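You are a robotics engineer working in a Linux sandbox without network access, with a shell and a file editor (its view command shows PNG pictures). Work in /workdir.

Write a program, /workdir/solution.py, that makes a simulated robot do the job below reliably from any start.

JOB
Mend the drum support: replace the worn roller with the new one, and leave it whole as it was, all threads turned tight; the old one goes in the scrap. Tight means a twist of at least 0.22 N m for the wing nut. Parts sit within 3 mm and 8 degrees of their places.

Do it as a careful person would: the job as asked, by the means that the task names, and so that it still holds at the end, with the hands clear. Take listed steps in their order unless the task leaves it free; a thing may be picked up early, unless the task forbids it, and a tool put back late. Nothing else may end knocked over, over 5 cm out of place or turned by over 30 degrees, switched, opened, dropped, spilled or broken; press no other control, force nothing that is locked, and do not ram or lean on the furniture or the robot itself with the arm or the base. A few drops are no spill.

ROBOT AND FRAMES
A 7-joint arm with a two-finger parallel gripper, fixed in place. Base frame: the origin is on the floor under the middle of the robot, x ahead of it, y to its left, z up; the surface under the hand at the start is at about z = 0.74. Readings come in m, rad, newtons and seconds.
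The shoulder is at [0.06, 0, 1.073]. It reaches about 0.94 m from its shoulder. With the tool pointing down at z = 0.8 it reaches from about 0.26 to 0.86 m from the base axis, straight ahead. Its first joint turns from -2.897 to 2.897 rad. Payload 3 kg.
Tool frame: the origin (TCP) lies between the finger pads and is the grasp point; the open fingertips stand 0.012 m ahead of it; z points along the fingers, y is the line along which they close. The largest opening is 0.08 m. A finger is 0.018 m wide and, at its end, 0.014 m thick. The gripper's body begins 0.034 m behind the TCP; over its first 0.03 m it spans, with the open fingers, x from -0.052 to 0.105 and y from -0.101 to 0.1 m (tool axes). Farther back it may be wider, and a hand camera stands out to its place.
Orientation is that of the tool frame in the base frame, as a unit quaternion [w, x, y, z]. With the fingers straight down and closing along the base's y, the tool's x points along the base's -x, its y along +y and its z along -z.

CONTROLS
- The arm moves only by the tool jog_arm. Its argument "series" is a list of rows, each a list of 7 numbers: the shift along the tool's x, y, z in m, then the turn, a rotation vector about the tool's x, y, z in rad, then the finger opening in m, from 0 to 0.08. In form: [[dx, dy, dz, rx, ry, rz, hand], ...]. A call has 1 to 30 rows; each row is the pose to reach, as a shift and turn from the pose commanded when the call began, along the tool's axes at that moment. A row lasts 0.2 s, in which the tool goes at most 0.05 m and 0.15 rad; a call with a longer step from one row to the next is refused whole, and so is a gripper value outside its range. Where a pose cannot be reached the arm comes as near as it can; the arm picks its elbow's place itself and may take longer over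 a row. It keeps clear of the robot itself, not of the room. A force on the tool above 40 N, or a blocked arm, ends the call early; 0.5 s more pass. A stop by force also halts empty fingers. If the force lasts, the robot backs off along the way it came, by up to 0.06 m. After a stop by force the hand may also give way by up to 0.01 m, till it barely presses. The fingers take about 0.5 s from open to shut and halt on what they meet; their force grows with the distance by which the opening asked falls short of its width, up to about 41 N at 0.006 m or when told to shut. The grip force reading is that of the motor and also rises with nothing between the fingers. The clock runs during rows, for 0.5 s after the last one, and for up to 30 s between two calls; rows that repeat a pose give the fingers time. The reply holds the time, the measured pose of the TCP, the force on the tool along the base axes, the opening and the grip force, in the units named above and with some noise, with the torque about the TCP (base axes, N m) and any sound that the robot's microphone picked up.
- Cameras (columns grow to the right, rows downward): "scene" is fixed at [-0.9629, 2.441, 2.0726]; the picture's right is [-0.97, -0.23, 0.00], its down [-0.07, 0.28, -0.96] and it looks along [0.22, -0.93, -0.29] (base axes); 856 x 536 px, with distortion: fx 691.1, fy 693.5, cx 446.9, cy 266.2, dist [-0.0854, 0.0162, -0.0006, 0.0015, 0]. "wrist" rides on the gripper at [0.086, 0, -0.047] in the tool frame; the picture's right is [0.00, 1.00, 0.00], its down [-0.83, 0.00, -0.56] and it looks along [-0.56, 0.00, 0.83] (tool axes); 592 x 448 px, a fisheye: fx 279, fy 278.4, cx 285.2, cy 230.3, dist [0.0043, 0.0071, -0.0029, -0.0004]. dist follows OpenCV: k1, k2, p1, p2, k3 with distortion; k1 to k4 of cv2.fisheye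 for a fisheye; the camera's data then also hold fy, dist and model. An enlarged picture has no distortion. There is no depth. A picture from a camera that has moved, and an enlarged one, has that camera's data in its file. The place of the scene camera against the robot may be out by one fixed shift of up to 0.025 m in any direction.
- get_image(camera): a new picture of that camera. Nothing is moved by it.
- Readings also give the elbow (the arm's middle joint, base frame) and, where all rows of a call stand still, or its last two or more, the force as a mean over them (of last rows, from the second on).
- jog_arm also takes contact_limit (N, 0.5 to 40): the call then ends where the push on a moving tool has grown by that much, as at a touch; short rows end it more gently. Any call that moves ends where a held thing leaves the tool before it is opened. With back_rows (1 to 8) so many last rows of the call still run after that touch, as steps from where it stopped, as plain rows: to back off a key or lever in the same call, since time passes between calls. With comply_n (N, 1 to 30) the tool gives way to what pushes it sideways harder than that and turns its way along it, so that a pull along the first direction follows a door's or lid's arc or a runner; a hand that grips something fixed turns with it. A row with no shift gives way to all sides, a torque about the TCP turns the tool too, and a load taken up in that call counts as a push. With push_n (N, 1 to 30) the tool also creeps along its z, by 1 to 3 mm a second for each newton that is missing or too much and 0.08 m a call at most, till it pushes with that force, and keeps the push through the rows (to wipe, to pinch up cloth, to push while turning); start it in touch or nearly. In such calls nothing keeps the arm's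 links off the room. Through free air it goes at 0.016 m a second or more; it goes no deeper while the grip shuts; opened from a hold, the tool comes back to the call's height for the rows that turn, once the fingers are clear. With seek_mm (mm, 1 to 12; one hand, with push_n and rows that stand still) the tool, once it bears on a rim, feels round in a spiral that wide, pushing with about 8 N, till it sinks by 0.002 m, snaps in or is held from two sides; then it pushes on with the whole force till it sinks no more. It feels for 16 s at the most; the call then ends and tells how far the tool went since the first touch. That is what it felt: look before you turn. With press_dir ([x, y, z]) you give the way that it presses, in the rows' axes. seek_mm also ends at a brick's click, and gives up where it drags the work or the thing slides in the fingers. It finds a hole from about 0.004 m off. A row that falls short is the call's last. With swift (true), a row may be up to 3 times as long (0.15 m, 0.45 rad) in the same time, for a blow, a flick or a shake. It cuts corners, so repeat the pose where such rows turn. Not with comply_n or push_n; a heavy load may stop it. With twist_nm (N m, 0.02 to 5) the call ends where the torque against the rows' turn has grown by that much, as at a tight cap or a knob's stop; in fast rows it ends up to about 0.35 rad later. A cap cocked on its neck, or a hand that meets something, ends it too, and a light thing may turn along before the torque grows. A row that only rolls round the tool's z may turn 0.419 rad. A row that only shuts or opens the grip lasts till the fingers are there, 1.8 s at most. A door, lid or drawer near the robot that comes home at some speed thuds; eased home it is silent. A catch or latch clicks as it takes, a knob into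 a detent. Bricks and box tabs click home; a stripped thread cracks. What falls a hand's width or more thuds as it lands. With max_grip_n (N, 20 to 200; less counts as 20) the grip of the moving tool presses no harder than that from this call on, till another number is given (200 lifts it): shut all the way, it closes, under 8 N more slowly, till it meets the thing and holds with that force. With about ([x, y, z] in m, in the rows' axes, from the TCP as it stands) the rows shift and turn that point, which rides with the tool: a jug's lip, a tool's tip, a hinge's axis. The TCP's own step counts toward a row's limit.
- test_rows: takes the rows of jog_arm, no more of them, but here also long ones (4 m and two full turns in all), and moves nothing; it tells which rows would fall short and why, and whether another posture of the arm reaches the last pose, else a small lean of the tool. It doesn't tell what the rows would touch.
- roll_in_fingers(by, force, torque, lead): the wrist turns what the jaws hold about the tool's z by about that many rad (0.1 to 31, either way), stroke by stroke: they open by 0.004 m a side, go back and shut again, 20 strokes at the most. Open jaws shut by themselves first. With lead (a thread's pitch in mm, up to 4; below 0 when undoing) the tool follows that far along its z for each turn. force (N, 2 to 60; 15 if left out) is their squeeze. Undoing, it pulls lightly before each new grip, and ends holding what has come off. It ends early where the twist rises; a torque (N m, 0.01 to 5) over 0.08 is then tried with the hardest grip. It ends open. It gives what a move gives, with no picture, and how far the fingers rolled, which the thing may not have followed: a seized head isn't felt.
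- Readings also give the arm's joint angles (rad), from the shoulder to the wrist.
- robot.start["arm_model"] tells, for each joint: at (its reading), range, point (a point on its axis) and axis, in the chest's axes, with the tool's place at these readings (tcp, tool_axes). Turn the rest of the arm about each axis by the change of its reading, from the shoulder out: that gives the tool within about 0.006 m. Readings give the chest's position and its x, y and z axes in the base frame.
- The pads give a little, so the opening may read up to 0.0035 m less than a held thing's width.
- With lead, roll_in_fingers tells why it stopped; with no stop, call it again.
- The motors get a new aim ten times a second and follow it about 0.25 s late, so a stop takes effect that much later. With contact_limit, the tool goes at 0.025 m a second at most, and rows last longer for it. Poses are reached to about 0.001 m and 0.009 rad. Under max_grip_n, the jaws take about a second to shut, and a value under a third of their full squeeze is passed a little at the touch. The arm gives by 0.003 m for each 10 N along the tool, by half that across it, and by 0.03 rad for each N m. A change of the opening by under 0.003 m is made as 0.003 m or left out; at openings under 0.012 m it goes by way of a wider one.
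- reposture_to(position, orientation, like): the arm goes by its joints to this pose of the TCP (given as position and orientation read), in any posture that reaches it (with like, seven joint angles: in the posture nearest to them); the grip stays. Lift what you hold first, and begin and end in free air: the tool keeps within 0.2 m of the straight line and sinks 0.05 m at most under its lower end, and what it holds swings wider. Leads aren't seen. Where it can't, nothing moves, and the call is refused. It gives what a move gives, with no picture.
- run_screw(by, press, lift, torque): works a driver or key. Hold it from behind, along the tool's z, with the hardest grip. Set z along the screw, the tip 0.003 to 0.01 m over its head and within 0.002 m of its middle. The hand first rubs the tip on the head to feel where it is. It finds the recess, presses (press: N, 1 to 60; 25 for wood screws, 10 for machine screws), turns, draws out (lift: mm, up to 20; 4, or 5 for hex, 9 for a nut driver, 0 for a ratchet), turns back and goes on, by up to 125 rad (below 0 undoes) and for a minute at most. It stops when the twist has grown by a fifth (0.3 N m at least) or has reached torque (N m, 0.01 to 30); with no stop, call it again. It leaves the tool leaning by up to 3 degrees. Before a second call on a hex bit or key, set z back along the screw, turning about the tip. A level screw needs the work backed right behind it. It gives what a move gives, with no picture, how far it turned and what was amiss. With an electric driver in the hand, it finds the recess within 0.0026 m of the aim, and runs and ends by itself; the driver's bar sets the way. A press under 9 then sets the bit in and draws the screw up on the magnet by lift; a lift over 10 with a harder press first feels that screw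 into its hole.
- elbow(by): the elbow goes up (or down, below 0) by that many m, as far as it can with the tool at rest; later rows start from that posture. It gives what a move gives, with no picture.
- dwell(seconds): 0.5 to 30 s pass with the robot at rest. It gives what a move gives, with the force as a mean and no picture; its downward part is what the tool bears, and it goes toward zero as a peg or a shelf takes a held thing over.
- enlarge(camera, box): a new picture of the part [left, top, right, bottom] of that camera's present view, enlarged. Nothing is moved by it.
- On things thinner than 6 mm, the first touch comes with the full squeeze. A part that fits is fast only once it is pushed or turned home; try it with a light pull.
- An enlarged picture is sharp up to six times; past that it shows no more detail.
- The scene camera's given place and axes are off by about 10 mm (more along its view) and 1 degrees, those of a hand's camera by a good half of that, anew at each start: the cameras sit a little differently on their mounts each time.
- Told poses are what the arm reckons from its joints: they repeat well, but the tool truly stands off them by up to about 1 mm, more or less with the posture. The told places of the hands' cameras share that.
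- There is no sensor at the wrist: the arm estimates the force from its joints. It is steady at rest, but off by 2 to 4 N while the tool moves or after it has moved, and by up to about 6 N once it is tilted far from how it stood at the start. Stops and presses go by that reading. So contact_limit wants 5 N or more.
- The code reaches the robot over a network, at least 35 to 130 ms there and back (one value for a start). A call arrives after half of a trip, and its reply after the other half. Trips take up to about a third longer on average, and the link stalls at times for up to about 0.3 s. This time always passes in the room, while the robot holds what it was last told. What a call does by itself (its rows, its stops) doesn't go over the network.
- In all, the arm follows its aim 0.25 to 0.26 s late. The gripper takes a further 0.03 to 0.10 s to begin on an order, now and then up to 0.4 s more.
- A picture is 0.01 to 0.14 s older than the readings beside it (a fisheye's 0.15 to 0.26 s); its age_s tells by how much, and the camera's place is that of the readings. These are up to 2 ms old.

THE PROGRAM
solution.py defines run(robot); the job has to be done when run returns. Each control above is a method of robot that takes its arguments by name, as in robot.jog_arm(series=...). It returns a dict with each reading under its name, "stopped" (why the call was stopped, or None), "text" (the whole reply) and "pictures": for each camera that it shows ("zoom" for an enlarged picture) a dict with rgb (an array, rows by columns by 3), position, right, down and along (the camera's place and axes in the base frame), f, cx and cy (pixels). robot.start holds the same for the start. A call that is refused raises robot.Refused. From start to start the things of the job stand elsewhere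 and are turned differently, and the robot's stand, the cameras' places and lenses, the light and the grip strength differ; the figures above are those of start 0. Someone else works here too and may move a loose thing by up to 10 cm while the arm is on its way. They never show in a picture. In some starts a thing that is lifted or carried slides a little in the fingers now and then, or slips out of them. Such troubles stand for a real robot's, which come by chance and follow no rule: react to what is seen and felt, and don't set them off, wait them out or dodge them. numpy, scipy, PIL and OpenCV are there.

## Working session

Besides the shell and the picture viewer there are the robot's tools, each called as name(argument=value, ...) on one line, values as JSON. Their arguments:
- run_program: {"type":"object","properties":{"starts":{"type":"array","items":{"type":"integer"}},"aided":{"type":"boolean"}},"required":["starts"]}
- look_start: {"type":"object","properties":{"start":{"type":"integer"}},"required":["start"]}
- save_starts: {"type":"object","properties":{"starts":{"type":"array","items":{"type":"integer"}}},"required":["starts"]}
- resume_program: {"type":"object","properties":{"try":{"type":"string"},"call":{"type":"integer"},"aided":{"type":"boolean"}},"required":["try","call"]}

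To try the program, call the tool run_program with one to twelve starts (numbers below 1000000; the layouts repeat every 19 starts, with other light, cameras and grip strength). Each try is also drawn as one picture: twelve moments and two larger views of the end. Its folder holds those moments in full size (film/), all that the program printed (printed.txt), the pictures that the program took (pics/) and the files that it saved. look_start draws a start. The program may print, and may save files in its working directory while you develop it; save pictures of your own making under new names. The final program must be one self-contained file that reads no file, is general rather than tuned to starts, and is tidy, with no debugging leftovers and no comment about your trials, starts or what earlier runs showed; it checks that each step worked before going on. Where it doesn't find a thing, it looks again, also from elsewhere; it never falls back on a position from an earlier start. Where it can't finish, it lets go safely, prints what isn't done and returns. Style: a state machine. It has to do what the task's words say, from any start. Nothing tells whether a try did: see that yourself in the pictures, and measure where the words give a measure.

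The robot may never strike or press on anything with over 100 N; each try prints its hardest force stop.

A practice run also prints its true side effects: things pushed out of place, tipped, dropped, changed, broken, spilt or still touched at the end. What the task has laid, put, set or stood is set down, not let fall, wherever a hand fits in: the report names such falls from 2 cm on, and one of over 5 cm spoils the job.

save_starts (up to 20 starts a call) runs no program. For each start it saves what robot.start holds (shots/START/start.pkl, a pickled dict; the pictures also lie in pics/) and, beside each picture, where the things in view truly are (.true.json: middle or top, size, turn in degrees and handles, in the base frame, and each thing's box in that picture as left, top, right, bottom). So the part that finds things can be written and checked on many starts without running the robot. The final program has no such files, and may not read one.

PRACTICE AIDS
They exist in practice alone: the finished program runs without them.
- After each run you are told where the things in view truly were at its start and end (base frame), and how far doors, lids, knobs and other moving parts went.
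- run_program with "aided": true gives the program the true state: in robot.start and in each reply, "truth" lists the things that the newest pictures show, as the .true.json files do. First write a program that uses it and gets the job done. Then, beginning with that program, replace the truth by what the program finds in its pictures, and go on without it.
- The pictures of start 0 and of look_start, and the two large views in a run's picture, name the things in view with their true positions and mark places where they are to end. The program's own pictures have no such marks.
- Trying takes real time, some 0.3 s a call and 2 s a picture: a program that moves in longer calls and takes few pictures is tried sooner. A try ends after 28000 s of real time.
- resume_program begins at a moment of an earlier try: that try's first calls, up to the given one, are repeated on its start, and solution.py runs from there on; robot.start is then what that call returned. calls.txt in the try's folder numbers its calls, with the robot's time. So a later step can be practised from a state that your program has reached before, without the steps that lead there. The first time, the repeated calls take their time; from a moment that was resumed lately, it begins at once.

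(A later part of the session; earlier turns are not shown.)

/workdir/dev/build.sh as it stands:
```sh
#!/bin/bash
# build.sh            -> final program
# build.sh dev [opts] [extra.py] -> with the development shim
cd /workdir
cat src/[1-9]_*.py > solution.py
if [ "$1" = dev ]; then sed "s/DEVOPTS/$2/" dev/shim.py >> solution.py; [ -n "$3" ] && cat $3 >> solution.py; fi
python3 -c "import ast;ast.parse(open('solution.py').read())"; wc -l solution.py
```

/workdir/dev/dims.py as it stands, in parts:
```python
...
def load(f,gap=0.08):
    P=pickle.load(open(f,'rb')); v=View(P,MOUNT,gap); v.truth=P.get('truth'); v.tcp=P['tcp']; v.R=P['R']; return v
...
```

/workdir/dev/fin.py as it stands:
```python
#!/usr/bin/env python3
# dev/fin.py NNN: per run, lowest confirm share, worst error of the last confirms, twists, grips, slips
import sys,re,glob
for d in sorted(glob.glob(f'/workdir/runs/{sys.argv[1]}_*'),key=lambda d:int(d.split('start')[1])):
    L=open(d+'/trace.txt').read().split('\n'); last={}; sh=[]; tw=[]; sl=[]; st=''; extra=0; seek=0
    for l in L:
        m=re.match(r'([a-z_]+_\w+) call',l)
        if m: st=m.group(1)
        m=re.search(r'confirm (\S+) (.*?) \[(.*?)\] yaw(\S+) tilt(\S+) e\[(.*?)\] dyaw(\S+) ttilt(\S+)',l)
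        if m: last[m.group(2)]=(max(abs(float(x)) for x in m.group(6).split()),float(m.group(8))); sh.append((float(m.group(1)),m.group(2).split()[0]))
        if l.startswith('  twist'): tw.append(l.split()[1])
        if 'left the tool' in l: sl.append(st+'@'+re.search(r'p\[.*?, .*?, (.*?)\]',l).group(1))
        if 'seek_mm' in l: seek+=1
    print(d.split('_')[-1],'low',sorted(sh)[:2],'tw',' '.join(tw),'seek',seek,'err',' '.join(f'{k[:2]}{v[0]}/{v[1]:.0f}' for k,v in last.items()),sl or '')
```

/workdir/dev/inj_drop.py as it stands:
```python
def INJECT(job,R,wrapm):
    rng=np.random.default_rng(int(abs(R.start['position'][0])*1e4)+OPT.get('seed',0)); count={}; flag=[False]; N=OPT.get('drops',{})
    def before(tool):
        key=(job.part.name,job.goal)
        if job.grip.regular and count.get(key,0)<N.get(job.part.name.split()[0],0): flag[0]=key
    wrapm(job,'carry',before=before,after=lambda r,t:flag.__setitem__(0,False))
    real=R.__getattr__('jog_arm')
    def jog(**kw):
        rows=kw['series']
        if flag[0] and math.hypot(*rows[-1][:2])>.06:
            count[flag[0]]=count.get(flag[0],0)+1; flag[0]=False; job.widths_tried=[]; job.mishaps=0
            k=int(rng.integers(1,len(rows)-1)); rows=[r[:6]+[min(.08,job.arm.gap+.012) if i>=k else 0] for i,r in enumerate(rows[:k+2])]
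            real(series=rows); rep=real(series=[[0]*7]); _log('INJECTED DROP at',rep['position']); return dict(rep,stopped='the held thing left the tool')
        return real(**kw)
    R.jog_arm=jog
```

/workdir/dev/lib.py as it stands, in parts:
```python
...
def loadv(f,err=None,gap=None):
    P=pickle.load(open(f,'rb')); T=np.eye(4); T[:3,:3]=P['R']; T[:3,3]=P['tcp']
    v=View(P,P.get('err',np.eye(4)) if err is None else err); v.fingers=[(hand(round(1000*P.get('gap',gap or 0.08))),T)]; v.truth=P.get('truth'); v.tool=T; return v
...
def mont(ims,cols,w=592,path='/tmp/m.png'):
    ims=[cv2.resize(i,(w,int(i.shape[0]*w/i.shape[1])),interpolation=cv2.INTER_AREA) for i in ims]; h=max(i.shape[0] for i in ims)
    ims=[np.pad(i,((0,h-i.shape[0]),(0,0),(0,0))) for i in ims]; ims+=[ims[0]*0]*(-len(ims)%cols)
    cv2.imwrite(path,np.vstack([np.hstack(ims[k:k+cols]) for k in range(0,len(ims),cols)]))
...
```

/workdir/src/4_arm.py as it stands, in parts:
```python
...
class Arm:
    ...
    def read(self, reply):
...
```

run_program(starts=[66,62,68,72,51,74], aided=true)

```text
start 66: the program ran to its end; ended at 1021 s after 688 calls; force stops 0; side effects: none; picture: runs/027_start66/film.png
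truly, at the start (base frame, m): roller middle [0.481, 0.523, 0.764], turned -45.0 degrees; shaft brace middle [0.499, 0.541, 0.795], turned -45.0 degrees; roller middle [0.651, 0.249, 0.752], turned 122.0 degrees; shaft brace middle [0.612, 0.428, 0.795], turned -45.0 degrees; triangle clip middle [0.483, 0.525, 0.78], turned -45.0 degrees; wing nut middle [0.481, 0.523, 0.805], turned -45.0 degrees; triangle clip middle [0.596, 0.412, 0.78], turned -45.0 degrees; wing nut middle [0.594, 0.41, 0.805], turned -45.0 degrees; worn roller middle [0.594, 0.41, 0.764], turned -45.0 degrees; scrap top [0.339, 0.665, 0.744], turned -45.0 degrees
truly, at the end (base frame, m): roller middle [0.481, 0.523, 0.764], turned -45.0 degrees; shaft brace middle [0.499, 0.541, 0.795], turned -45.0 degrees; roller middle [0.594, 0.41, 0.764], turned 134.0 degrees; shaft brace middle [0.611, 0.428, 0.795], turned -46.0 degrees; triangle clip middle [0.483, 0.525, 0.78], turned -45.0 degrees; wing nut middle [0.481, 0.523, 0.805], turned -45.0 degrees; triangle clip middle [0.596, 0.412, 0.78], turned -45.0 degrees; wing nut middle [0.594, 0.41, 0.805], turned -51.0 degrees; worn roller middle [0.34, 0.665, 0.756], turned -42.0 degrees; scrap top [0.339, 0.665, 0.744], turned -45.0 degrees; scrap tray middle [0.339, 0.665, 0.754], turned -45.0 degrees; drum belt carton middle [0.445, 1.039, 0.785], turned -42.0 degrees; leaflet middle [0.745, 0.646, 0.873], turned -45.0 degrees
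wing nut: it has slipped out of the fingers
worn roller: it has slipped out of the fingers
wing nut: it has slipped out of the fingers
wing nut: it has slipped out of the fingers
The new roller is fitted and made fast; the worn one is in the scrap tray.
calls 688 pics 106 t 1021.4

start 62: the program ran to its end; ended at 1014 s after 642 calls; force stops 0; side effects: none; picture: runs/027_start62/film.png
truly, at the start (base frame, m): roller middle [0.61, 0.03, 0.764], turned -90.0 degrees; shaft brace middle [0.635, 0.03, 0.795], turned -90.0 degrees; roller middle [0.539, -0.313, 0.752], turned -163.0 degrees; shaft brace middle [0.635, -0.13, 0.795], turned -90.0 degrees; triangle clip middle [0.613, 0.03, 0.78], turned -90.0 degrees; wing nut middle [0.61, 0.03, 0.805], turned -90.0 degrees; triangle clip middle [0.613, -0.13, 0.78], turned -90.0 degrees; wing nut middle [0.61, -0.13, 0.805], turned -90.0 degrees; worn roller middle [0.61, -0.13, 0.764], turned -90.0 degrees; scrap top [0.61, 0.23, 0.744], turned -90.0 degrees; leaflet middle [0.822, 0.004, 0.873], turned -94.0 degrees; scrap tray middle [0.61, 0.23, 0.754], turned -90.0 degrees
truly, at the end (base frame, m): roller middle [0.61, 0.03, 0.764], turned -90.0 degrees; shaft brace middle [0.635, 0.03, 0.795], turned -90.0 degrees; roller middle [0.61, -0.13, 0.764], turned -147.0 degrees; shaft brace middle [0.636, -0.13, 0.795], turned -91.0 degrees; triangle clip middle [0.613, 0.03, 0.78], turned -90.0 degrees; wing nut middle [0.61, 0.03, 0.805], turned -90.0 degrees; triangle clip middle [0.613, -0.13, 0.78], turned -89.0 degrees; wing nut middle [0.61, -0.13, 0.805], turned -90.0 degrees; worn roller middle [0.61, 0.23, 0.756], turned -33.0 degrees; scrap top [0.611, 0.23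, 0.744], turned -90.0 degrees; scrap tray middle [0.611, 0.23, 0.754], turned -90.0 degrees; leaflet middle [0.822, 0.004, 0.873], turned -94.0 degrees; drum belt carton middle [0.95, 0.42, 0.785], turned -87.0 degrees
wing nut: it has slipped out of the fingers
wing nut: it is not where it was
wing nut: it has slipped out of the fingers
wing nut: it has slipped out of the fingers
The new roller is fitted and made fast; the worn one is in the scrap tray.
calls 642 pics 107 t 1013.8

start 68: the program ran to its end; ended at 1136 s after 724 calls; force stops 0; side effects: none; picture: runs/027_start68/film.png
truly, at the start (base frame, m): roller middle [0.375, 0.629, 0.764], turned -45.0 degrees; shaft brace middle [0.392, 0.647, 0.795], turned -45.0 degrees; roller middle [0.591, 0.421, 0.752], turned 172.0 degrees; shaft brace middle [0.506, 0.534, 0.795], turned -45.0 degrees; triangle clip middle [0.377, 0.631, 0.78], turned -45.0 degrees; wing nut middle [0.375, 0.629, 0.805], turned -45.0 degrees; triangle clip middle [0.49, 0.518, 0.78], turned -45.0 degrees; wing nut middle [0.488, 0.516, 0.805], turned -45.0 degrees; worn roller middle [0.488, 0.516, 0.764], turned -45.0 degrees; scrap top [0.233, 0.771, 0.744], turned -45.0 degrees
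truly, at the end (base frame, m): roller middle [0.375, 0.629, 0.764], turned -45.0 degrees; shaft brace middle [0.392, 0.647, 0.795], turned -45.0 degrees; roller middle [0.488, 0.516, 0.764], turned -174.0 degrees; shaft brace middle [0.506, 0.534, 0.795], turned -45.0 degrees; triangle clip middle [0.377, 0.631, 0.78], turned -45.0 degrees; wing nut middle [0.375, 0.629, 0.805], turned -45.0 degrees; triangle clip middle [0.49, 0.518, 0.78], turned -46.0 degrees; wing nut middle [0.488, 0.516, 0.805], turned -59.0 degrees; worn roller middle [0.233, 0.772, 0.756], turned -4.0 degrees; scrap top [0.234, 0.771, 0.744], turned -45.0 degrees; scrap tray middle [0.234, 0.771, 0.754], turned -45.0 degrees; leaflet middle [0.575, 0.745, 0.873], turned -39.0 degrees
wing nut: it has slipped out of the fingers
wing nut: it has slipped out of the fingers
wing nut: it has slipped out of the fingers
The new roller is fitted and made fast; the worn one is in the scrap tray.
calls 724 pics 117 t 1135.5

start 72: the program ran to its end; ended at 1137 s after 739 calls; force stops 0; side effects: none; picture: runs/027_start72/film.png
truly, at the start (base frame, m): roller middle [0.551, 0.594, 0.764], turned -45.0 degrees; shaft brace middle [0.569, 0.612, 0.795], turned -45.0 degrees; roller middle [0.496, 0.414, 0.752], turned -56.0 degrees; shaft brace middle [0.682, 0.499, 0.795], turned -45.0 degrees; triangle clip middle [0.553, 0.596, 0.78], turned -45.0 degrees; wing nut middle [0.551, 0.594, 0.805], turned -45.0 degrees; triangle clip middle [0.666, 0.483, 0.78], turned -45.0 degrees; wing nut middle [0.665, 0.481, 0.805], turned -45.0 degrees; worn roller middle [0.665, 0.481, 0.764], turned -45.0 degrees; scrap top [0.41, 0.735, 0.744], turned -45.0 degrees
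truly, at the end (base frame, m): roller middle [0.551, 0.594, 0.764], turned -45.0 degrees; shaft brace middle [0.569, 0.612, 0.795], turned -45.0 degrees; roller middle [0.664, 0.481, 0.764], turned -57.0 degrees; shaft brace middle [0.682, 0.498, 0.795], turned -45.0 degrees; triangle clip middle [0.553, 0.596, 0.78], turned -45.0 degrees; wing nut middle [0.551, 0.594, 0.805], turned -45.0 degrees; triangle clip middle [0.666, 0.483, 0.78], turned -45.0 degrees; wing nut middle [0.665, 0.481, 0.805], turned -48.0 degrees; worn roller middle [0.394, 0.719, 0.756], turned -50.0 degrees; scrap top [0.41, 0.735, 0.744], turned -45.0 degrees; scrap tray middle [0.41, 0.735, 0.754], turned -45.0 degrees
wing nut: it has slipped out of the fingers
wing nut: it has slipped out of the fingers
wing nut: it has slipped out of the fingers
The new roller is fitted and made fast; the worn one is in the scrap tray.
calls 739 pics 127 t 1136.9

start 51: the program ran to its end; ended at 1249 s after 809 calls; force stops 0; side effects: none; picture: runs/027_start51/film.png
truly, at the start (base frame, m): roller middle [0.516, 0.629, 0.764], turned -45.0 degrees; shaft brace middle [0.534, 0.647, 0.795], turned -45.0 degrees; roller middle [0.721, 0.396, 0.752], turned 51.0 degrees; shaft brace middle [0.647, 0.534, 0.795], turned -45.0 degrees; triangle clip middle [0.518, 0.631, 0.78], turned -45.0 degrees; wing nut middle [0.516, 0.629, 0.805], turned -45.0 degrees; triangle clip middle [0.631, 0.518, 0.78], turned -45.0 degrees; wing nut middle [0.629, 0.516, 0.805], turned -45.0 degrees; worn roller middle [0.629, 0.516, 0.764], turned -45.0 degrees; scrap top [0.375, 0.771, 0.744], turned -45.0 degrees
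truly, at the end (base frame, m): roller middle [0.516, 0.629, 0.764], turned -45.0 degrees; shaft brace middle [0.534, 0.647, 0.795], turned -45.0 degrees; roller middle [0.629, 0.516, 0.764], turned 66.0 degrees; shaft brace middle [0.646, 0.534, 0.795], turned -45.0 degrees; triangle clip middle [0.518, 0.631, 0.78], turned -45.0 degrees; wing nut middle [0.516, 0.629, 0.805], turned -45.0 degrees; triangle clip middle [0.631, 0.518, 0.78], turned -45.0 degrees; wing nut middle [0.629, 0.516, 0.805], turned 127.0 degrees; worn roller middle [0.361, 0.757, 0.756], turned -41.0 degrees; scrap top [0.375, 0.771, 0.744], turned -45.0 degrees; scrap tray middle [0.375, 0.771, 0.754], turned -45.0 degrees; leaflet middle [0.721, 0.809, 0.873], turned -33.0 degrees
wing nut: it has slipped out of the fingers
wing nut: it has slipped out of the fingers
worn roller: it has slipped out of the fingers
wing nut: it has slipped out of the fingers
wing nut: it has slipped out of the fingers
The new roller is fitted and made fast; the worn one is in the scrap tray.
calls 809 pics 137 t 1248.9

start 74: the program ran to its end; ended at 872 s after 597 calls; force stops 0; side effects: none; picture: runs/027_start74/film.png
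truly, at the start (base frame, m): roller middle [0.66, 0.13, 0.764], turned -90.0 degrees; shaft brace middle [0.685, 0.13, 0.795], turned -90.0 degrees; roller middle [0.536, -0.084, 0.752], turned 44.0 degrees; shaft brace middle [0.685, -0.03, 0.795], turned -90.0 degrees; triangle clip middle [0.663, 0.13, 0.78], turned -90.0 degrees; wing nut middle [0.66, 0.13, 0.805], turned -90.0 degrees; triangle clip middle [0.663, -0.03, 0.78], turned -90.0 degrees; wing nut middle [0.66, -0.03, 0.805], turned -90.0 degrees; worn roller middle [0.66, -0.03, 0.764], turned -90.0 degrees; scrap top [0.66, 0.33, 0.744], turned -90.0 degrees; scrap tray middle [0.66, 0.33, 0.754], turned -90.0 degrees
truly, at the end (base frame, m): roller middle [0.66, 0.13, 0.764], turned -90.0 degrees; shaft brace middle [0.685, 0.13, 0.795], turned -90.0 degrees; roller middle [0.66, -0.03, 0.764], turned 59.0 degrees; shaft brace middle [0.685, -0.03, 0.795], turned -91.0 degrees; triangle clip middle [0.663, 0.13, 0.78], turned -90.0 degrees; wing nut middle [0.66, 0.13, 0.805], turned -90.0 degrees; triangle clip middle [0.663, -0.03, 0.78], turned -90.0 degrees; wing nut middle [0.66, -0.03, 0.805], turned 68.0 degrees; worn roller middle [0.66, 0.33, 0.756], turned -45.0 degrees; scrap top [0.66, 0.33, 0.744], turned -90.0 degrees; scrap tray middle [0.66, 0.33, 0.754], turned -90.0 degrees; leaflet middle [0.884, 0.13, 0.873], turned -96.0 degrees; drum belt carton middle [1.0, 0.52, 0.785], turned -87.0 degrees
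wing nut: it has slipped out of the fingers
brace: it has slipped out of the fingers
brace: it has slipped out of the fingers
wing nut: it has slipped out of the fingers
wing nut: it has slipped out of the fingers
The new roller is fitted and made fast; the worn one is in the scrap tray.
calls 597 pics 91 t 872.2
```

```bash
cd /workdir; dev/fin.py 027 | cut -c1-200; for r in 027_start74 027_start68 025_start56 025_start52; do echo == $r; awk '/^seat_wing/{b=""} {b=b"\n"$0} END{print b}' runs/$r/trace.txt | grep -E "grip|twist " | cut -c1-150;  awk '/^seat_wing/{b=""} {b=b"\n"$0} END{print b}' runs/$r/trace.txt | grep -E "twist_nm.*stopped" | cut -c1-130; done
```

```text
start51 low [(0.68, 'wing'), (0.7, 'scrap')] tw 0.2 0.34 0.28 0.55 0.62 seek 0 err sc0.7/0 ne1.2/0 wi0.7/0 br0.7/0 cl4.3/0 wo1.2/0 ['park_wing@0.7726', 'lift_worn@0.7907']
start62 low [(0.79, 'new'), (0.81, 'brace')] tw 0.23 0.3 0.42 0.5 seek 1 err sc0.3/0 ne0.6/0 wi0.7/0 br0.3/0 cl4.4/0 wo0.6/0 
start66 low [(0.28, 'wing'), (0.66, 'brace')] tw 0.19 0.38 0.31 0.38 0.53 seek 1 err sc0.1/0 ne0.9/0 wi0.9/0 br0.7/0 cl5.2/0 wo1.0/0 ['scrap_worn@0.7976']
start68 low [(0.67, 'scrap'), (0.67, 'scrap')] tw 0.29 0.2 0.31 0.4 0.55 seek 2 err sc0.7/0 ne0.6/0 wi0.6/0 br0.5/0 cl0.5/0 wo0.6/0 
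start72 low [(0.73, 'wing'), (0.74, 'wing')] tw 0.52 0.55 seek 1 err sc0.4/0 ne1.0/0 wi0.5/0 br0.3/0 cl0.4/0 wo0.6/0 
start74 low [(0.76, 'brace'), (0.78, 'wing')] tw 0.34 0.29 0.43 0.35 0.64 seek 0 err sc0.2/0 ne0.8/0 wi0.2/0 br0.2/0 cl4.7/0 wo0.5/0 ['park_brace@0.8285', 'park_brace@0.7808']
== 027_start74
  grip [ 1.2 -0.1 -0.9] [-0.2  0.1  0.4] wing nut [ 0.6602 -0.0315  0.8265] yaw-146 tilt0.7 e[ 0.2 -0.5  0.5] dyaw-0.3 ttilt0
  twist 0.34 [-90.0, 91.0]
  twist 0.29 [-90.0, 85.0]
  twist 0.43 [-90.0, 79.0]
  twist 0.35 [-90.0, 74.0]
  twist 0.64 [-90.0, 68.0]
      #544 t816.4 {'twist_nm': 0.45} p[0.6598, -0.03, 0.8142] F[0.8, -2.5, 2.2] T-0.12 gap0.0111 stopped in row 3: the torque grew
== 027_start68
  grip [ 0.3  0.2 -1.2] [-1.   0.2  0.6] wing nut [0.4882 0.5167 0.8267] yaw-102 tilt1.1 e[ 1.2 -0.3 -0.3] dyaw0.3 ttilt1
  twist 0.29 [-45.0, -37.0]
  twist 0.2 [-45.0, -42.0]
  twist 0.31 [-45.0, -48.0]
  twist 0.4 [-45.0, -53.0]
  twist 0.55 [-45.0, -59.0]
      #670 t1075.6 {'twist_nm': 0.45} p[0.4882, 0.5159, 0.8141] F[-0.7, 1.4, 2.1] T-0.02 gap0.011 stopped in row 3: the torque gre
== 025_start56
  grip [ 0.6  0.  -1.1] [-0.  -0.1  0.2] wing nut [0.6296 0.446  0.8267] yaw-101 tilt0.0 e[ 0.6 -0.  -0.3] dyaw-0.1 ttilt0
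  twist 0.26 [-45.0, 158.0]
  twist 0.28 [-45.0, 152.0]
  twist 0.26 [-45.0, 147.0]
  twist 0.4 [-45.0, 141.0]
  twist 0.53 [-45.0, 123.0]
  twist 0.56 [-45.0, 119.0]
      #444 t653.0 {'twist_nm': 0.45} p[0.6293, 0.4454, 0.814] F[-0.1, -1.0, -0.5] T0.03 gap0.011 stopped in row 16: the torque gre
      #479 t686.2 {'twist_nm': 0.45} p[0.6293, 0.4456, 0.8146] F[0.8, -0.4, 0.0] T0.09 gap0.011 stopped in row 3: the torque grew 
== 025_start52
  grip [ 0.1 -0.1 -1. ] [ 0.1  0.4 -0.1] wing nut [0.6287 0.4462 0.8256] yaw-101 tilt0.7 e[ 0.7  0.2 -0.4] dyaw0.2 ttilt1
  twist 0.07 [-45.0, 169.0]
  twist 0.16 [-45.0, 163.0]
  twist 0.25 [-45.0, 158.0]
  twist 0.28 [-45.0, 152.0]
  twist 0.41 [-45.0, 147.0]
  twist 0.46 [-45.0, 142.0]
      #437 t650.6 {'twist_nm': 0.45} p[0.6296, 0.4454, 0.8145] F[0.1, 0.3, 1.4] T0.04 gap0.0112 stopped in row 16: the torque grew
```

```bash
cd /workdir; rm -f runs/02[2346]_*/*.pkl; dev/build.sh dev "save=1,seed=3,drops=dict(brace=2,clip=1,worn=1,new=1)" dev/inj_drop.py
```

```text
1758 solution.py
```

run_program(starts=[63,65,67,69,71,73], aided=true)

```text
start 63: the program ran to its end; ended at 736 s after 395 calls; force stops 0; side effects: none; picture: runs/028_start63/film.png
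truly, at the start (base frame, m): roller middle [0.66, 0.13, 0.764], turned -90.0 degrees; shaft brace middle [0.685, 0.13, 0.795], turned -90.0 degrees; roller middle [0.494, -0.161, 0.752], turned -90.0 degrees; shaft brace middle [0.685, -0.03, 0.795], turned -90.0 degrees; triangle clip middle [0.663, 0.13, 0.78], turned -90.0 degrees; wing nut middle [0.66, 0.13, 0.805], turned -90.0 degrees; triangle clip middle [0.663, -0.03, 0.78], turned -90.0 degrees; wing nut middle [0.66, -0.03, 0.805], turned -90.0 degrees; worn roller middle [0.66, -0.03, 0.764], turned -90.0 degrees; scrap top [0.66, 0.33, 0.744], turned -90.0 degrees
truly, at the end (base frame, m): 
wing nut: it has slipped out of the fingers
brace: it has slipped out of the fingers
clip: it has slipped out of the fingers
clip: it could only be nudged
clip: the fingers have landed on something
clip: it is not where it was
clip: it is not where it was
clip: the fingers have landed on something
clip: the fingers have landed on something
clip: it is not where it was
clip: it is not where it was
clip: the fingers have landed on something
clip: it could only be nudged
clip: the fingers have landed on something
clip: the fingers have landed on something
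Stopped, as too much has gone wrong with the clip. Not done: taking off the clip; scrapping the worn roller; fitting the new roller; fitting the clip; fitting the brace; fitting the wing nut.
calls 395 pics 78 t 736.0

start 65: the program ran to its end; ended at 537 s after 316 calls; force stops 1, the hardest at 40 N; side effects: none; picture: runs/028_start65/film.png
truly, at the start (base frame, m): roller middle [0.516, 0.559, 0.764], turned -45.0 degrees; shaft brace middle [0.534, 0.576, 0.795], turned -45.0 degrees; roller middle [0.539, 0.311, 0.752], turned 24.0 degrees; shaft brace middle [0.647, 0.463, 0.795], turned -45.0 degrees; triangle clip middle [0.518, 0.561, 0.78], turned -45.0 degrees; wing nut middle [0.516, 0.559, 0.805], turned -45.0 degrees; triangle clip middle [0.631, 0.447, 0.78], turned -45.0 degrees; wing nut middle [0.629, 0.446, 0.805], turned -45.0 degrees; worn roller middle [0.629, 0.446, 0.764], turned -45.0 degrees; scrap top [0.375, 0.7, 0.744], turned -45.0 degrees; scrap tray middle [0.375, 0.7, 0.754], turned -45.0 degrees
truly, at the end (base frame, m): roller middle [0.516, 0.559, 0.764], turned -45.0 degrees; shaft brace middle [0.534, 0.576, 0.795], turned -45.0 degrees; roller middle [0.539, 0.311, 0.752], turned 24.0 degrees; shaft brace middle [0.639, 0.328, 0.745], turned -60.0 degrees; triangle clip middle [0.518, 0.561, 0.78], turned -45.0 degrees; wing nut middle [0.516, 0.559, 0.805], turned -45.0 degrees; triangle clip middle [0.626, 0.522, 0.748], turned -6.0 degrees; wing nut middle [0.489, 0.407, 0.752], turned 41.0 degrees; worn roller middle [0.629, 0.446, 0.764], turned -45.0 degrees; scrap top [0.375, 0.7, 0.744], turned -45.0 degrees; leaflet middle [0.774, 0.723, 0.873], turned -49.0 degrees; scrap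 tray middle [0.375, 0.7, 0.754], turned -45.0 degrees
brace: it has slipped out of the fingers
clip: it has slipped out of the fingers
clip: the fingers have landed on something
clip: it could only be nudged
clip: the fingers have landed on something
clip: the fingers have landed on something
clip: the fingers have landed on something
clip: it could only be nudged
Stopped, as the hand cannot get at the clip. Not done: taking off the clip; scrapping the worn roller; fitting the new roller; fitting the clip; fitting the brace; fitting the wing nut.
calls 316 pics 57 t 536.9

start 67: the program ran to its end; ended at 1547 s after 912 calls; force stops 2, the hardest at 40 N; side effects: dr worn was dropped, not set down; picture: runs/028_start67/film.png
truly, at the start (base frame, m): roller middle [0.66, -0.02, 0.764], turned -90.0 degrees; shaft brace middle [0.685, -0.02, 0.795], turned -90.0 degrees; roller middle [0.467, -0.205, 0.752], turned 132.0 degrees; shaft brace middle [0.685, -0.18, 0.795], turned -90.0 degrees; triangle clip middle [0.663, -0.02, 0.78], turned -90.0 degrees; wing nut middle [0.66, -0.02, 0.805], turned -90.0 degrees; triangle clip middle [0.663, -0.18, 0.78], turned -90.0 degrees; wing nut middle [0.66, -0.18, 0.805], turned -90.0 degrees; worn roller middle [0.66, -0.18, 0.764], turned -90.0 degrees; scrap top [0.66, 0.18, 0.744], turned -90.0 degrees; scrap tray middle [0.66, 0.18, 0.754], turned -90.0 degrees
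truly, at the end (base frame, m): 
brace: it has slipped out of the fingers
clip: it has slipped out of the fingers
clip: the fingers have landed on something
clip: the fingers have landed on something
clip: the fingers have not closed on it properly
worn roller: it has slipped out of the fingers
new roller: it has slipped out of the fingers
new roller: it has slipped out of the fingers
new roller: it is not where it was
clip: it has slipped out of the fingers
brace: it has slipped out of the fingers
brace: it has slipped out of the fingers
The new roller is fitted and made fast; the worn one is in the scrap tray.
calls 912 pics 182 t 1546.7

start 69: the program ran to its end; ended at 1254 s after 813 calls; force stops 1, the hardest at 40 N; side effects: none; picture: runs/028_start69/film.png
truly, at the start (base frame, m): roller middle [0.445, 0.559, 0.764], turned -45.0 degrees; shaft brace middle [0.463, 0.576, 0.795], turned -45.0 degrees; roller middle [0.419, 0.441, 0.752], turned -109.0 degrees; shaft brace middle [0.576, 0.463, 0.795], turned -45.0 degrees; triangle clip middle [0.447, 0.561, 0.78], turned -45.0 degrees; wing nut middle [0.445, 0.559, 0.805], turned -45.0 degrees; triangle clip middle [0.56, 0.447, 0.78], turned -45.0 degrees; wing nut middle [0.559, 0.446, 0.805], turned -45.0 degrees; worn roller middle [0.559, 0.446, 0.764], turned -45.0 degrees; scrap top [0.304, 0.7, 0.744], turned -45.0 degrees; scrap tray middle [0.304, 0.7, 0.754], turned -45.0 degrees
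truly, at the end (base frame, m): roller middle [0.445, 0.559, 0.764], turned -45.0 degrees; shaft brace middle [0.463, 0.576, 0.795], turned -45.0 degrees; roller middle [0.559, 0.446, 0.764], turned -16.0 degrees; shaft brace middle [0.576, 0.463, 0.795], turned -45.0 degrees; triangle clip middle [0.447, 0.561, 0.78], turned -45.0 degrees; wing nut middle [0.445, 0.559, 0.805], turned -45.0 degrees; triangle clip middle [0.56, 0.447, 0.78], turned -46.0 degrees; wing nut middle [0.559, 0.446, 0.805], turned 122.0 degrees; worn roller middle [0.304, 0.7, 0.756], turned 70.0 degrees; scrap top [0.304, 0.7, 0.744], turned -45.0 degrees; scrap tray middle [0.304, 0.7, 0.754], turned -45.0 degrees; leaflet middle [0.694, 0.757, 0.873], turned -46.0 degrees; drum belt carton middle [0.41, 1.075, 0.785], turned -42.0 degrees
brace: it has slipped out of the fingers
clip: it has slipped out of the fingers
worn roller: it has slipped out of the fingers
new roller: it has slipped out of the fingers
new roller: it has slipped out of the fingers
clip: it has slipped out of the fingers
brace: it has slipped out of the fingers
brace: it has slipped out of the fingers
The new roller is fitted and made fast; the worn one is in the scrap tray.
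calls 813 pics 149 t 1254.4

start 71: the program ran to its end; ended at 1478 s after 956 calls; force stops 0; side effects: none; picture: runs/028_start71/film.png
truly, at the start (base frame, m): roller middle [0.516, 0.559, 0.764], turned -45.0 degrees; shaft brace middle [0.534, 0.576, 0.795], turned -45.0 degrees; roller middle [0.374, 0.444, 0.752], turned -37.0 degrees; shaft brace middle [0.647, 0.463, 0.795], turned -45.0 degrees; triangle clip middle [0.518, 0.561, 0.78], turned -45.0 degrees; wing nut middle [0.516, 0.559, 0.805], turned -45.0 degrees; triangle clip middle [0.631, 0.447, 0.78], turned -45.0 degrees; wing nut middle [0.629, 0.446, 0.805], turned -45.0 degrees; worn roller middle [0.629, 0.446, 0.764], turned -45.0 degrees; scrap top [0.375, 0.7, 0.744], turned -45.0 degrees
truly, at the end (base frame, m): roller middle [0.516, 0.559, 0.764], turned -45.0 degrees; shaft brace middle [0.534, 0.576, 0.795], turned -45.0 degrees; roller middle [0.629, 0.445, 0.764], turned -37.0 degrees; shaft brace middle [0.646, 0.463, 0.795], turned 135.0 degrees; triangle clip middle [0.518, 0.561, 0.78], turned -45.0 degrees; wing nut middle [0.516, 0.559, 0.805], turned -45.0 degrees; triangle clip middle [0.627, 0.446, 0.78], turned 74.0 degrees; wing nut middle [0.629, 0.446, 0.805], turned 134.0 degrees; worn roller middle [0.374, 0.699, 0.756], turned 43.0 degrees; scrap top [0.375, 0.701, 0.744], turned -45.0 degrees; scrap tray middle [0.375, 0.701, 0.754], turned -45.0 degrees; leaflet middle [0.755, 0.646, 0.873], turned -44.0 degrees
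brace: it has slipped out of the fingers
clip: it has slipped out of the fingers
worn roller: it has slipped out of the fingers
new roller: it has slipped out of the fingers
clip: the fingers have landed on something
clip: the fingers have landed on something
clip: the fingers have landed on something
clip: the fingers have landed on something
clip: the fingers have landed on something
clip: the fingers have landed on something
clip: the fingers have landed on something
clip: it has slipped out of the fingers
clip: it is not where it was
brace: it has slipped out of the fingers
brace: it has slipped out of the fingers
brace: it has slipped out of the fingers
wing nut: it has slipped out of the fingers
The new roller is fitted and made fast; the worn one is in the scrap tray.
calls 956 pics 181 t 1477.7

start 73: the program ran to its end; ended at 818 s after 490 calls; force stops 0; side effects: none; picture: runs/028_start73/film.png
truly, at the start (base frame, m): roller middle [0.71, -0.02, 0.764], turned -90.0 degrees; shaft brace middle [0.735, -0.02, 0.795], turned -90.0 degrees; roller middle [0.564, -0.307, 0.752], turned -97.0 degrees; shaft brace middle [0.735, -0.18, 0.795], turned -90.0 degrees; triangle clip middle [0.713, -0.02, 0.78], turned -90.0 degrees; wing nut middle [0.71, -0.02, 0.805], turned -90.0 degrees; triangle clip middle [0.712, -0.18, 0.78], turned -90.0 degrees; wing nut middle [0.71, -0.18, 0.805], turned -90.0 degrees; worn roller middle [0.71, -0.18, 0.764], turned -90.0 degrees; scrap top [0.71, 0.18, 0.744], turned -90.0 degrees; scrap tray middle [0.71, 0.18, 0.754], turned -90.0 degrees
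truly, at the end (base frame, m): roller middle [0.71, -0.02, 0.764], turned -90.0 degrees; shaft brace middle [0.735, -0.02, 0.795], turned -90.0 degrees; shaft brace middle [0.57, -0.079, 0.745], turned -99.0 degrees; triangle clip middle [0.713, -0.02, 0.78], turned -90.0 degrees; wing nut middle [0.71, -0.02, 0.805], turned -90.0 degrees; triangle clip middle [0.576, -0.205, 0.744], turned -94.0 degrees; wing nut middle [0.571, -0.16, 0.752], turned -21.0 degrees; worn roller middle [0.708, 0.18, 0.756], turned -30.0 degrees; scrap top [0.711, 0.18, 0.744], turned -90.0 degrees; scrap tray middle [0.711, 0.18, 0.754], turned -90.0 degrees
brace: it has slipped out of the fingers
clip: it has slipped out of the fingers
worn roller: it has slipped out of the fingers
new roller: it has slipped out of the fingers
Stopped, as the new roller cannot be found. Not done: fitting the new roller; fitting the clip; fitting the brace; fitting the wing nut; scrapping the worn roller.
calls 490 pics 110 t 817.8
```

```bash
cd /workdir; for r in 63 65 67 71; do echo == $r; dev/sum.py 028_start$r clip | cut -c1-140 | head -24; done; echo == 73;  dev/sum.py 028_start73 new | cut -c1-140; grep -A1 INJECTED runs/028_start73/trace.txt | tail -2
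```

```text
== 63
DROP clip call 196 z0.8284]
  0.85 [0.6314 0.0034 0.7503] y59 t15.6/164 e0.7 after 1 max 0.0
 it could only be nudged @223
  0.87 [0.6433 -0.0022 0.7474] y156 t1.1/180 e4.7 after 1 max 0.0
 the fingers have landed on something @256
  0.7 [0.6434 -0.0018 0.7467] y155 t2.0/180 e4.6
 it is not where it was @270
  0.67 [0.6488 -0.0014 0.7467] y35 t2.4/180 e1.3
 it is not where it was @281
  0.69 [0.6488 -0.0013 0.7465] y35 t3.1/180 e1.5
 the fingers have landed on something @292
  0.76 [0.649 -0.0015 0.7475] y35 t0.7/180 e1.0
 the fingers have landed on something @307
  0.66 [0.6487 -0.0012 0.7466] y35 t3.3/180 e1.4
 it is not where it was @322
  0.76 [0.6489 -0.0014 0.7471] y35 t1.7/180 e0.9
 it is not where it was @333
  0.66 [0.6488 -0.0012 0.7467] y35 t2.2/180 e1.3
 the fingers have landed on something @344
  0.67 [0.6436 -0.002 0.7472] y155 t1.1/180 e4.4
 it could only be nudged @359
  0.63 [6.518e-01 -3.000e-04 7.472e-01] y32 t1.2/180 e0.8
 the fingers have landed on something @373
  0.64 [0.6464 -0.0011 0.7476] y153 t1.3/180 e4.6
== 65
DROP clip call 204 z0.8284]
  0.78 [0.61 0.5366 0.748] y158 t0.9/180 e3.6 after 1 max 0.0
 the fingers have landed on something @228
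  0.79 [0.6099 0.5365 0.7479] y158 t1.0/180 e3.5
 it could only be nudged @242
  0.74 [0.6162 0.5309 0.7481] y154 t1.2/180 e3.2
 the fingers have landed on something @257
  0.87 [0.6162 0.5313 0.7478] y154 t0.6/180 e3.2
 the fingers have landed on something @272
  0.78 [0.6161 0.5312 0.7482] y154 t1.2/180 e3.1
 the fingers have landed on something @286
  0.69 [0.6215 0.5313 0.7481] y34 t1.1/180 e8.5
 it could only be nudged @300
  0.83 [0.623 0.5261 0.7479] y144 t1.1/180 e4.1
== 67
DROP clip call 201 z0.8285]
  0.85 [0.6288 -0.222 0.7506] y-80 t17.6/162 e0.4 after 1 max 0.0
 the fingers have landed on something @227
  0.79 [0.6305 -0.2171 0.7513] y43 t19.0/162 e4.9
 the fingers have landed on something @241
  0.83 [0.6306 -0.2171 0.7508] y43 t18.0/162 e4.9
 the fingers have not closed on it properly @256
  0.82 [0.6372 -0.2162 0.7472] y31 t0.5/180 e4.8 | 0.0318 False p -20 l -19 gap 0.0306
  0.93 [0.4958 -0.2959 0.7431] y116 t0.5/180 e5.1
DROP clip call 475 z0.829]
  0.92 [0.5119 -0.2877 0.7435] y-123 t0.4/180 e16.9 after 1 max 0.0 | 0.032 True p 0 l 0 gap 0.0308
  0.76 [0.663 -0.1793 0.7801] y-0 t2.6/0 e159.3
== 71
DROP clip call 214 z0.8289]
  0.86 [0.5239 0.3165 0.7435] y67 t0.5/0 e0.9
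 the fingers have landed on something @370
  0.89 [0.5194 0.3134 0.7437] y-173 t0.7/0 e3.6
 the fingers have landed on something @384
  0.9 [0.5237 0.3166 0.7436] y67 t0.7/0 e0.7
 the fingers have landed on something @398
  0.92 [0.5238 0.3167 0.7433] y67 t0.6/0 e0.8
 the fingers have landed on something @413
  0.9 [0.5237 0.3167 0.7429] y67 t0.8/0 e1.1
 the fingers have landed on something @426
  0.9 [0.5194 0.3136 0.743] y-173 t0.7/0 e3.6
 the fingers have landed on something @441
  0.89 [0.5196 0.3133 0.7433] y-173 t0.4/0 e3.4
 the fingers have landed on something @456
  0.9 [0.5193 0.3135 0.7433] y-173 t0.2/0 e3.7 | 0.032 True p 0 l 0 gap 0.0305
DROP clip call 476 z0.8285]
  0.8 [0.5107 0.31 0.7438] y-174 t1.1/0 e0.3 after 1 max 0.0
 it is not where it was @500
  0.91 [0.4482 0.2878 0.7435] y-175 t0.7/0 e0.5 after 1 max 0.0 | 0.032 True p 0 l 0 gap 0.0305
  0.87 [0.6262 0.4465 0.7794] y164 t1.2/0 e0.8
== 73
DROP new call 348 z0.8391]
INJECTED DROP at [0.698, -0.1902, 0.8391]
MISHAP it has slipped out of the fingers
```

```bash
cd /workdir; grep -B7 -m3 "landed on" runs/028_start71/trace.txt | grep -v " q \[" | cut -c1-200; echo; grep -B7 -m2 "landed on" runs/028_start65/trace.txt | grep -v " q \[" | cut -c1-200; cat dev/g3.py | head -30
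```

```text
pick_clip call 370 t555.0 p[0.5207 0.3212 0.8497] gap0.0685 push-0.7
      pic 72 call 373
    match 0.006 ['0.95 clip [0.5236 0.3166 0.7437] yaw67 tilt0.0 e[ 0.6  0.6 -0.3] dyaw0.0 ttilt0']
      #375 t563.8 {'contact_limit': 6} p[0.5236, 0.3128, 0.7654] F[-0.2, -1.9, 0.5] T0.17 gap0.0525 stopped in row 10: the force on the tool changed b [] 
      #376 t565.1 {'contact_limit': 6} p[0.5234, 0.3125, 0.7653] F[0.3, -0.2, -0.3] T0.16 gap0.0525 stopped in row 4: the force on the tool changed by [] 
MISHAP the fingers have landed on something
--
pick_clip call 384 t573.1 p[0.5193 0.3212 0.8498] gap0.0525 push-0.2
      pic 75 call 387
    match 0.006 ['0.95 clip [0.5235 0.3165 0.7437] yaw67 tilt0.0 e[ 0.5  0.5 -0.3] dyaw-0.1 ttilt0']
      #389 t582.0 {'contact_limit': 6} p[0.5238, 0.3123, 0.7652] F[0.5, -0.1, -0.6] T0.0 gap0.0525 stopped in row 11: the force on the tool changed b [] 
      #390 t583.3 {'contact_limit': 6} p[0.524, 0.312, 0.7652] F[-1.0, 1.5, -0.5] T0.0 gap0.0525 stopped in row 4: the force on the tool changed by [] 
MISHAP the fingers have landed on something
--
pick_clip call 398 t591.4 p[0.5201 0.3216 0.85  ] gap0.0525 push-1.1
      pic 78 call 401
    match 0.006 ['0.95 clip [0.5235 0.3166 0.7437] yaw67 tilt0.0 e[ 0.5  0.6 -0.3] dyaw-0.1 ttilt0']
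      #404 t601.1 {'contact_limit': 6} p[0.5252, 0.3121, 0.7656] F[-1.3, 0.7, -0.9] T0.2 gap0.0525 stopped in row 10: the force on the tool changed b [] 
      #405 t602.3 {'contact_limit': 6} p[0.525, 0.3117, 0.7655] F[0.4, -1.3, -0.2] T0.08 gap0.0525 stopped in row 3: the force on the tool changed by [] 
MISHAP the fingers have landed on something

      pic 39 call 228
pick_clip call 228 t316.2 p[0.4704 0.4024 1.0718] gap0.0523 push0.0
      pic 40 call 231
    match 0.006 ['0.84 clip [0.6153 0.5376 0.7479] yaw39 tilt0.9 e[ 2.3  4.6 -0.1] dyaw-59.1 ttilt180']
      #234 t340.2 {'contact_limit': 6} p[0.5945, 0.5408, 0.7642] F[-0.4, -0.6, -0.2] T0.02 gap0.0314 stopped in row 19: the force on the tool changed b [] 
      #235 t341.5 {'contact_limit': 6} p[0.5944, 0.5411, 0.7642] F[0.0, 0.2, -0.2] T-0.01 gap0.0314 stopped in row 3: the force on the tool changed by [] 
MISHAP the fingers have landed on something
--
pick_clip call 257 t385.6 p[0.6082 0.5405 0.849 ] gap0.031 push-1.0
      pic 46 call 260
    match 0.006 ['0.81 clip [0.6218 0.5317 0.7479] yaw34 tilt1.2 e[ 8.8 -1.3 -0.1] dyaw56.0 ttilt180']
      #263 t407.8 {'contact_limit': 6} p[0.6288, 0.5149, 0.7665] F[-0.5, -1.2, 0.2] T-0.05 gap0.054 stopped in row 19: the force on the tool changed b [] 
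      #264 t409.2 {'contact_limit': 6} p[0.6292, 0.5141, 0.7665] F[0.8, -0.9, -1.1] T0.0 gap0.054 stopped in row 3: the force on the tool changed by [] 
MISHAP the fingers have landed on something
exec(open('/workdir/dev/lib.py').read())
st=flat((.66,-.03,.74),0)
def show(sc,part,name):
    part.lost=False; part.seat=st@SEATS[part.shape]; t=time.time()
    fl=max(TABLE,lowest(part.shape,part.pose)); O=list(makeshift_grips(part,fl,[])); t1=time.time()-t
    g=easiest(sc,part,O)
    if g is None: print(name,len(O),'NONE',round(time.time()-t,1)); return
    T=part.pose@g.tool; c=[o[0] for o in O if o[2] is g][0]; lean,h=lean_and_heading(T)
    print(f'{name}: n{len(O)} {t1:.1f}/{time.time()-t:.1f}s cost{c:.1f} w{g.width*1e3:.1f} op{g.opening*1e3:.0f} pitch{lean@T[:3,1]/DEG:.0f} turn{wrist_turn(T)/DEG:.0f} level{g.level_pitch/DEG:.0f} stand{g.standing()[0]:.1f}@{g.standing()[1]/DEG:.0f} tip{(lowest(hand(0),T)-fl)*1e3:.1f} tcp{(g.tool[:3,3]*1e3).round()}')
def lie(part,turn,xy,z,yaw):
    T=pose(turn=np.multiply(turn,DEG)); T=shifted(T,-apply(T,part.shape.middle)*(1,1,0)-lowest(part.shape,T)*UP); part.pose=flat((*xy,z),yaw*DEG)@T
sc=mkscene(st); sc.table=type('T',(),{'room':lambda s,p:1,'overlap':lambda s,b:0})(); n=sc.nut
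st=flat((.61,-.03,.74),0); sc=mkscene(st,('worn','clip')); sc.table=type('T',(),{'room':lambda s,p:1,'overlap':lambda s,b:0})(); p=sc.brace
for u,v,yaw in eval(sys.argv[1]):
    lie(p,(0,0,0),(.61+u*MM,-.03+v*MM),.7434,yaw); show(sc,p,f'{u} {v} {yaw}')
```

```bash
cd /workdir; cat > /tmp/v.py <<'E'
exec(open('/workdir/dev/lib.py').read())
ims=[]
for r,ks in (('71',(70,72)),('65',(37,40)),('63',(46,47))):
  for k in ks:
    v=loadv(glob.glob(f'/workdir/runs/028_start{r}/{k:03d}_*.pkl')[0]); ims.append(np.ascontiguousarray(v.rgb[...,::-1]))
    if k==ks[0]: print(r,[ (t['name'][:5],t['centre']) for t in v.truth if t['centre'][2]<.77])
mont(ims,3,450)
E
python3 /tmp/v.py; grep -E "^(lift|release)_new|confirm.*new" runs/028_start71/trace.txt | cut -c1-150;  awk '/INJECTED/{n++} n==4' runs/028_start73/trace.txt | grep -E "round|confirm|match 0.45" | cut -c1-120 | head -12; python3 - <<'E'
import pickle,glob
for f in sorted(glob.glob('/workdir/runs/028_start73/*new*.pkl'))[3:12]:
    P=pickle.load(open(f,'rb')); print(f[-18:],[(t['centre'],t['tilt']) for t in P['truth'] if t['name']=='roller'])
E
```

```text
  confirm 0.76 new roller [0.3743 0.4442 0.7515] yaw-11 tilt0.7 e[ 0.3  0.2 -0.5] dyaw-0.1 ttilt0
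  confirm 0.87 new roller [0.3742 0.4446 0.751 ] yaw-12 tilt0.5 e[ 0.2  0.6 -1. ] dyaw0.1 ttilt0
lift_new call 310 t462.0 p[0.3737 0.4446 0.7644] gap0.057 push-0.1
  confirm 0.87 new roller [0.4212 0.4448 0.7512] yaw157 tilt0.4 e[ 0.2 -0.2 -0.8] dyaw-0.3 ttilt0
lift_new call 345 t515.2 p[0.4207 0.4448 0.7646] gap0.0568 push1.1
release_new call 355 t536.0 p[0.6294 0.445  0.7771] gap0.0565 push2.2
  confirm 0.74 new roller [0.6296 0.4451 0.7633] yaw-16 tilt0.6 e[ 0.6  0.1 -0.7] dyaw0.3 ttilt0
  confirm 0 ('NONE', array([ 0.71 , -0.18 ,  0.752]))
   round [ 0.726 -0.176] 0.03570378131234842
   round [ 0.564 -0.33 ] 0.03570378131234842
   round [ 0.792 -0.2  ] 0.03570378131234842
   round [ 0.582 -0.182] 0.03570378131234842
    match 0.45 ['0.52 new roller [ 0.5692 -0.0784  0.7699] yaw169 tilt90.2 e[-140.8  -58.4    5.9] dyaw0.1 ttilt0', '0.5
  confirm 0 ('NONE', array([ 0.567, -0.09 ,  0.77 ]))
  confirm 0 ('NONE', array([ 0.57 , -0.065,  0.772]))
   round [ 0.71 -0.18] 0.07
   round [ 0.726 -0.176] 0.03570378131234842
   round [ 0.564 -0.33 ] 0.03570378131234842
   round [ 0.71 -0.18] 0.07
/066_check_new.pkl [([0.71, -0.02, 0.764], 0), ([0.734, -0.739, 0.769], 90)]
/067_check_new.pkl [([0.71, -0.02, 0.764], 0), ([0.734, -0.739, 0.769], 90)]
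/068_check_new.pkl [([0.71, -0.02, 0.764], 0), ([0.734, -0.739, 0.769], 90)]
/069_check_new.pkl [([0.71, -0.02, 0.764], 0), ([0.734, -0.739, 0.769], 90)]
/070_check_new.pkl [([0.71, -0.02, 0.764], 0), ([0.734, -0.739, 0.769], 90)]
/071_check_new.pkl [([0.71, -0.02, 0.764], 0), ([0.734, -0.739, 0.769], 90)]
/072_check_new.pkl [([0.71, -0.02, 0.764], 0), ([0.734, -0.739, 0.769], 90)]
/073_check_new.pkl [([0.71, -0.02, 0.764], 0), ([0.734, -0.739, 0.769], 90)]
/074_check_new.pkl [([0.71, -0.02, 0.764], 0), ([0.734, -0.739, 0.769], 90)]Traceback (most recent call last):
  File "/tmp/v.py", line 6, in <module>
    if k==ks[0]: print(r,[ (t['name'][:5],t['centre']) for t in v.truth if t['centre'][2]<.77])
                                                                           ~^^^^^^^^^^
KeyError: 'centre'
```

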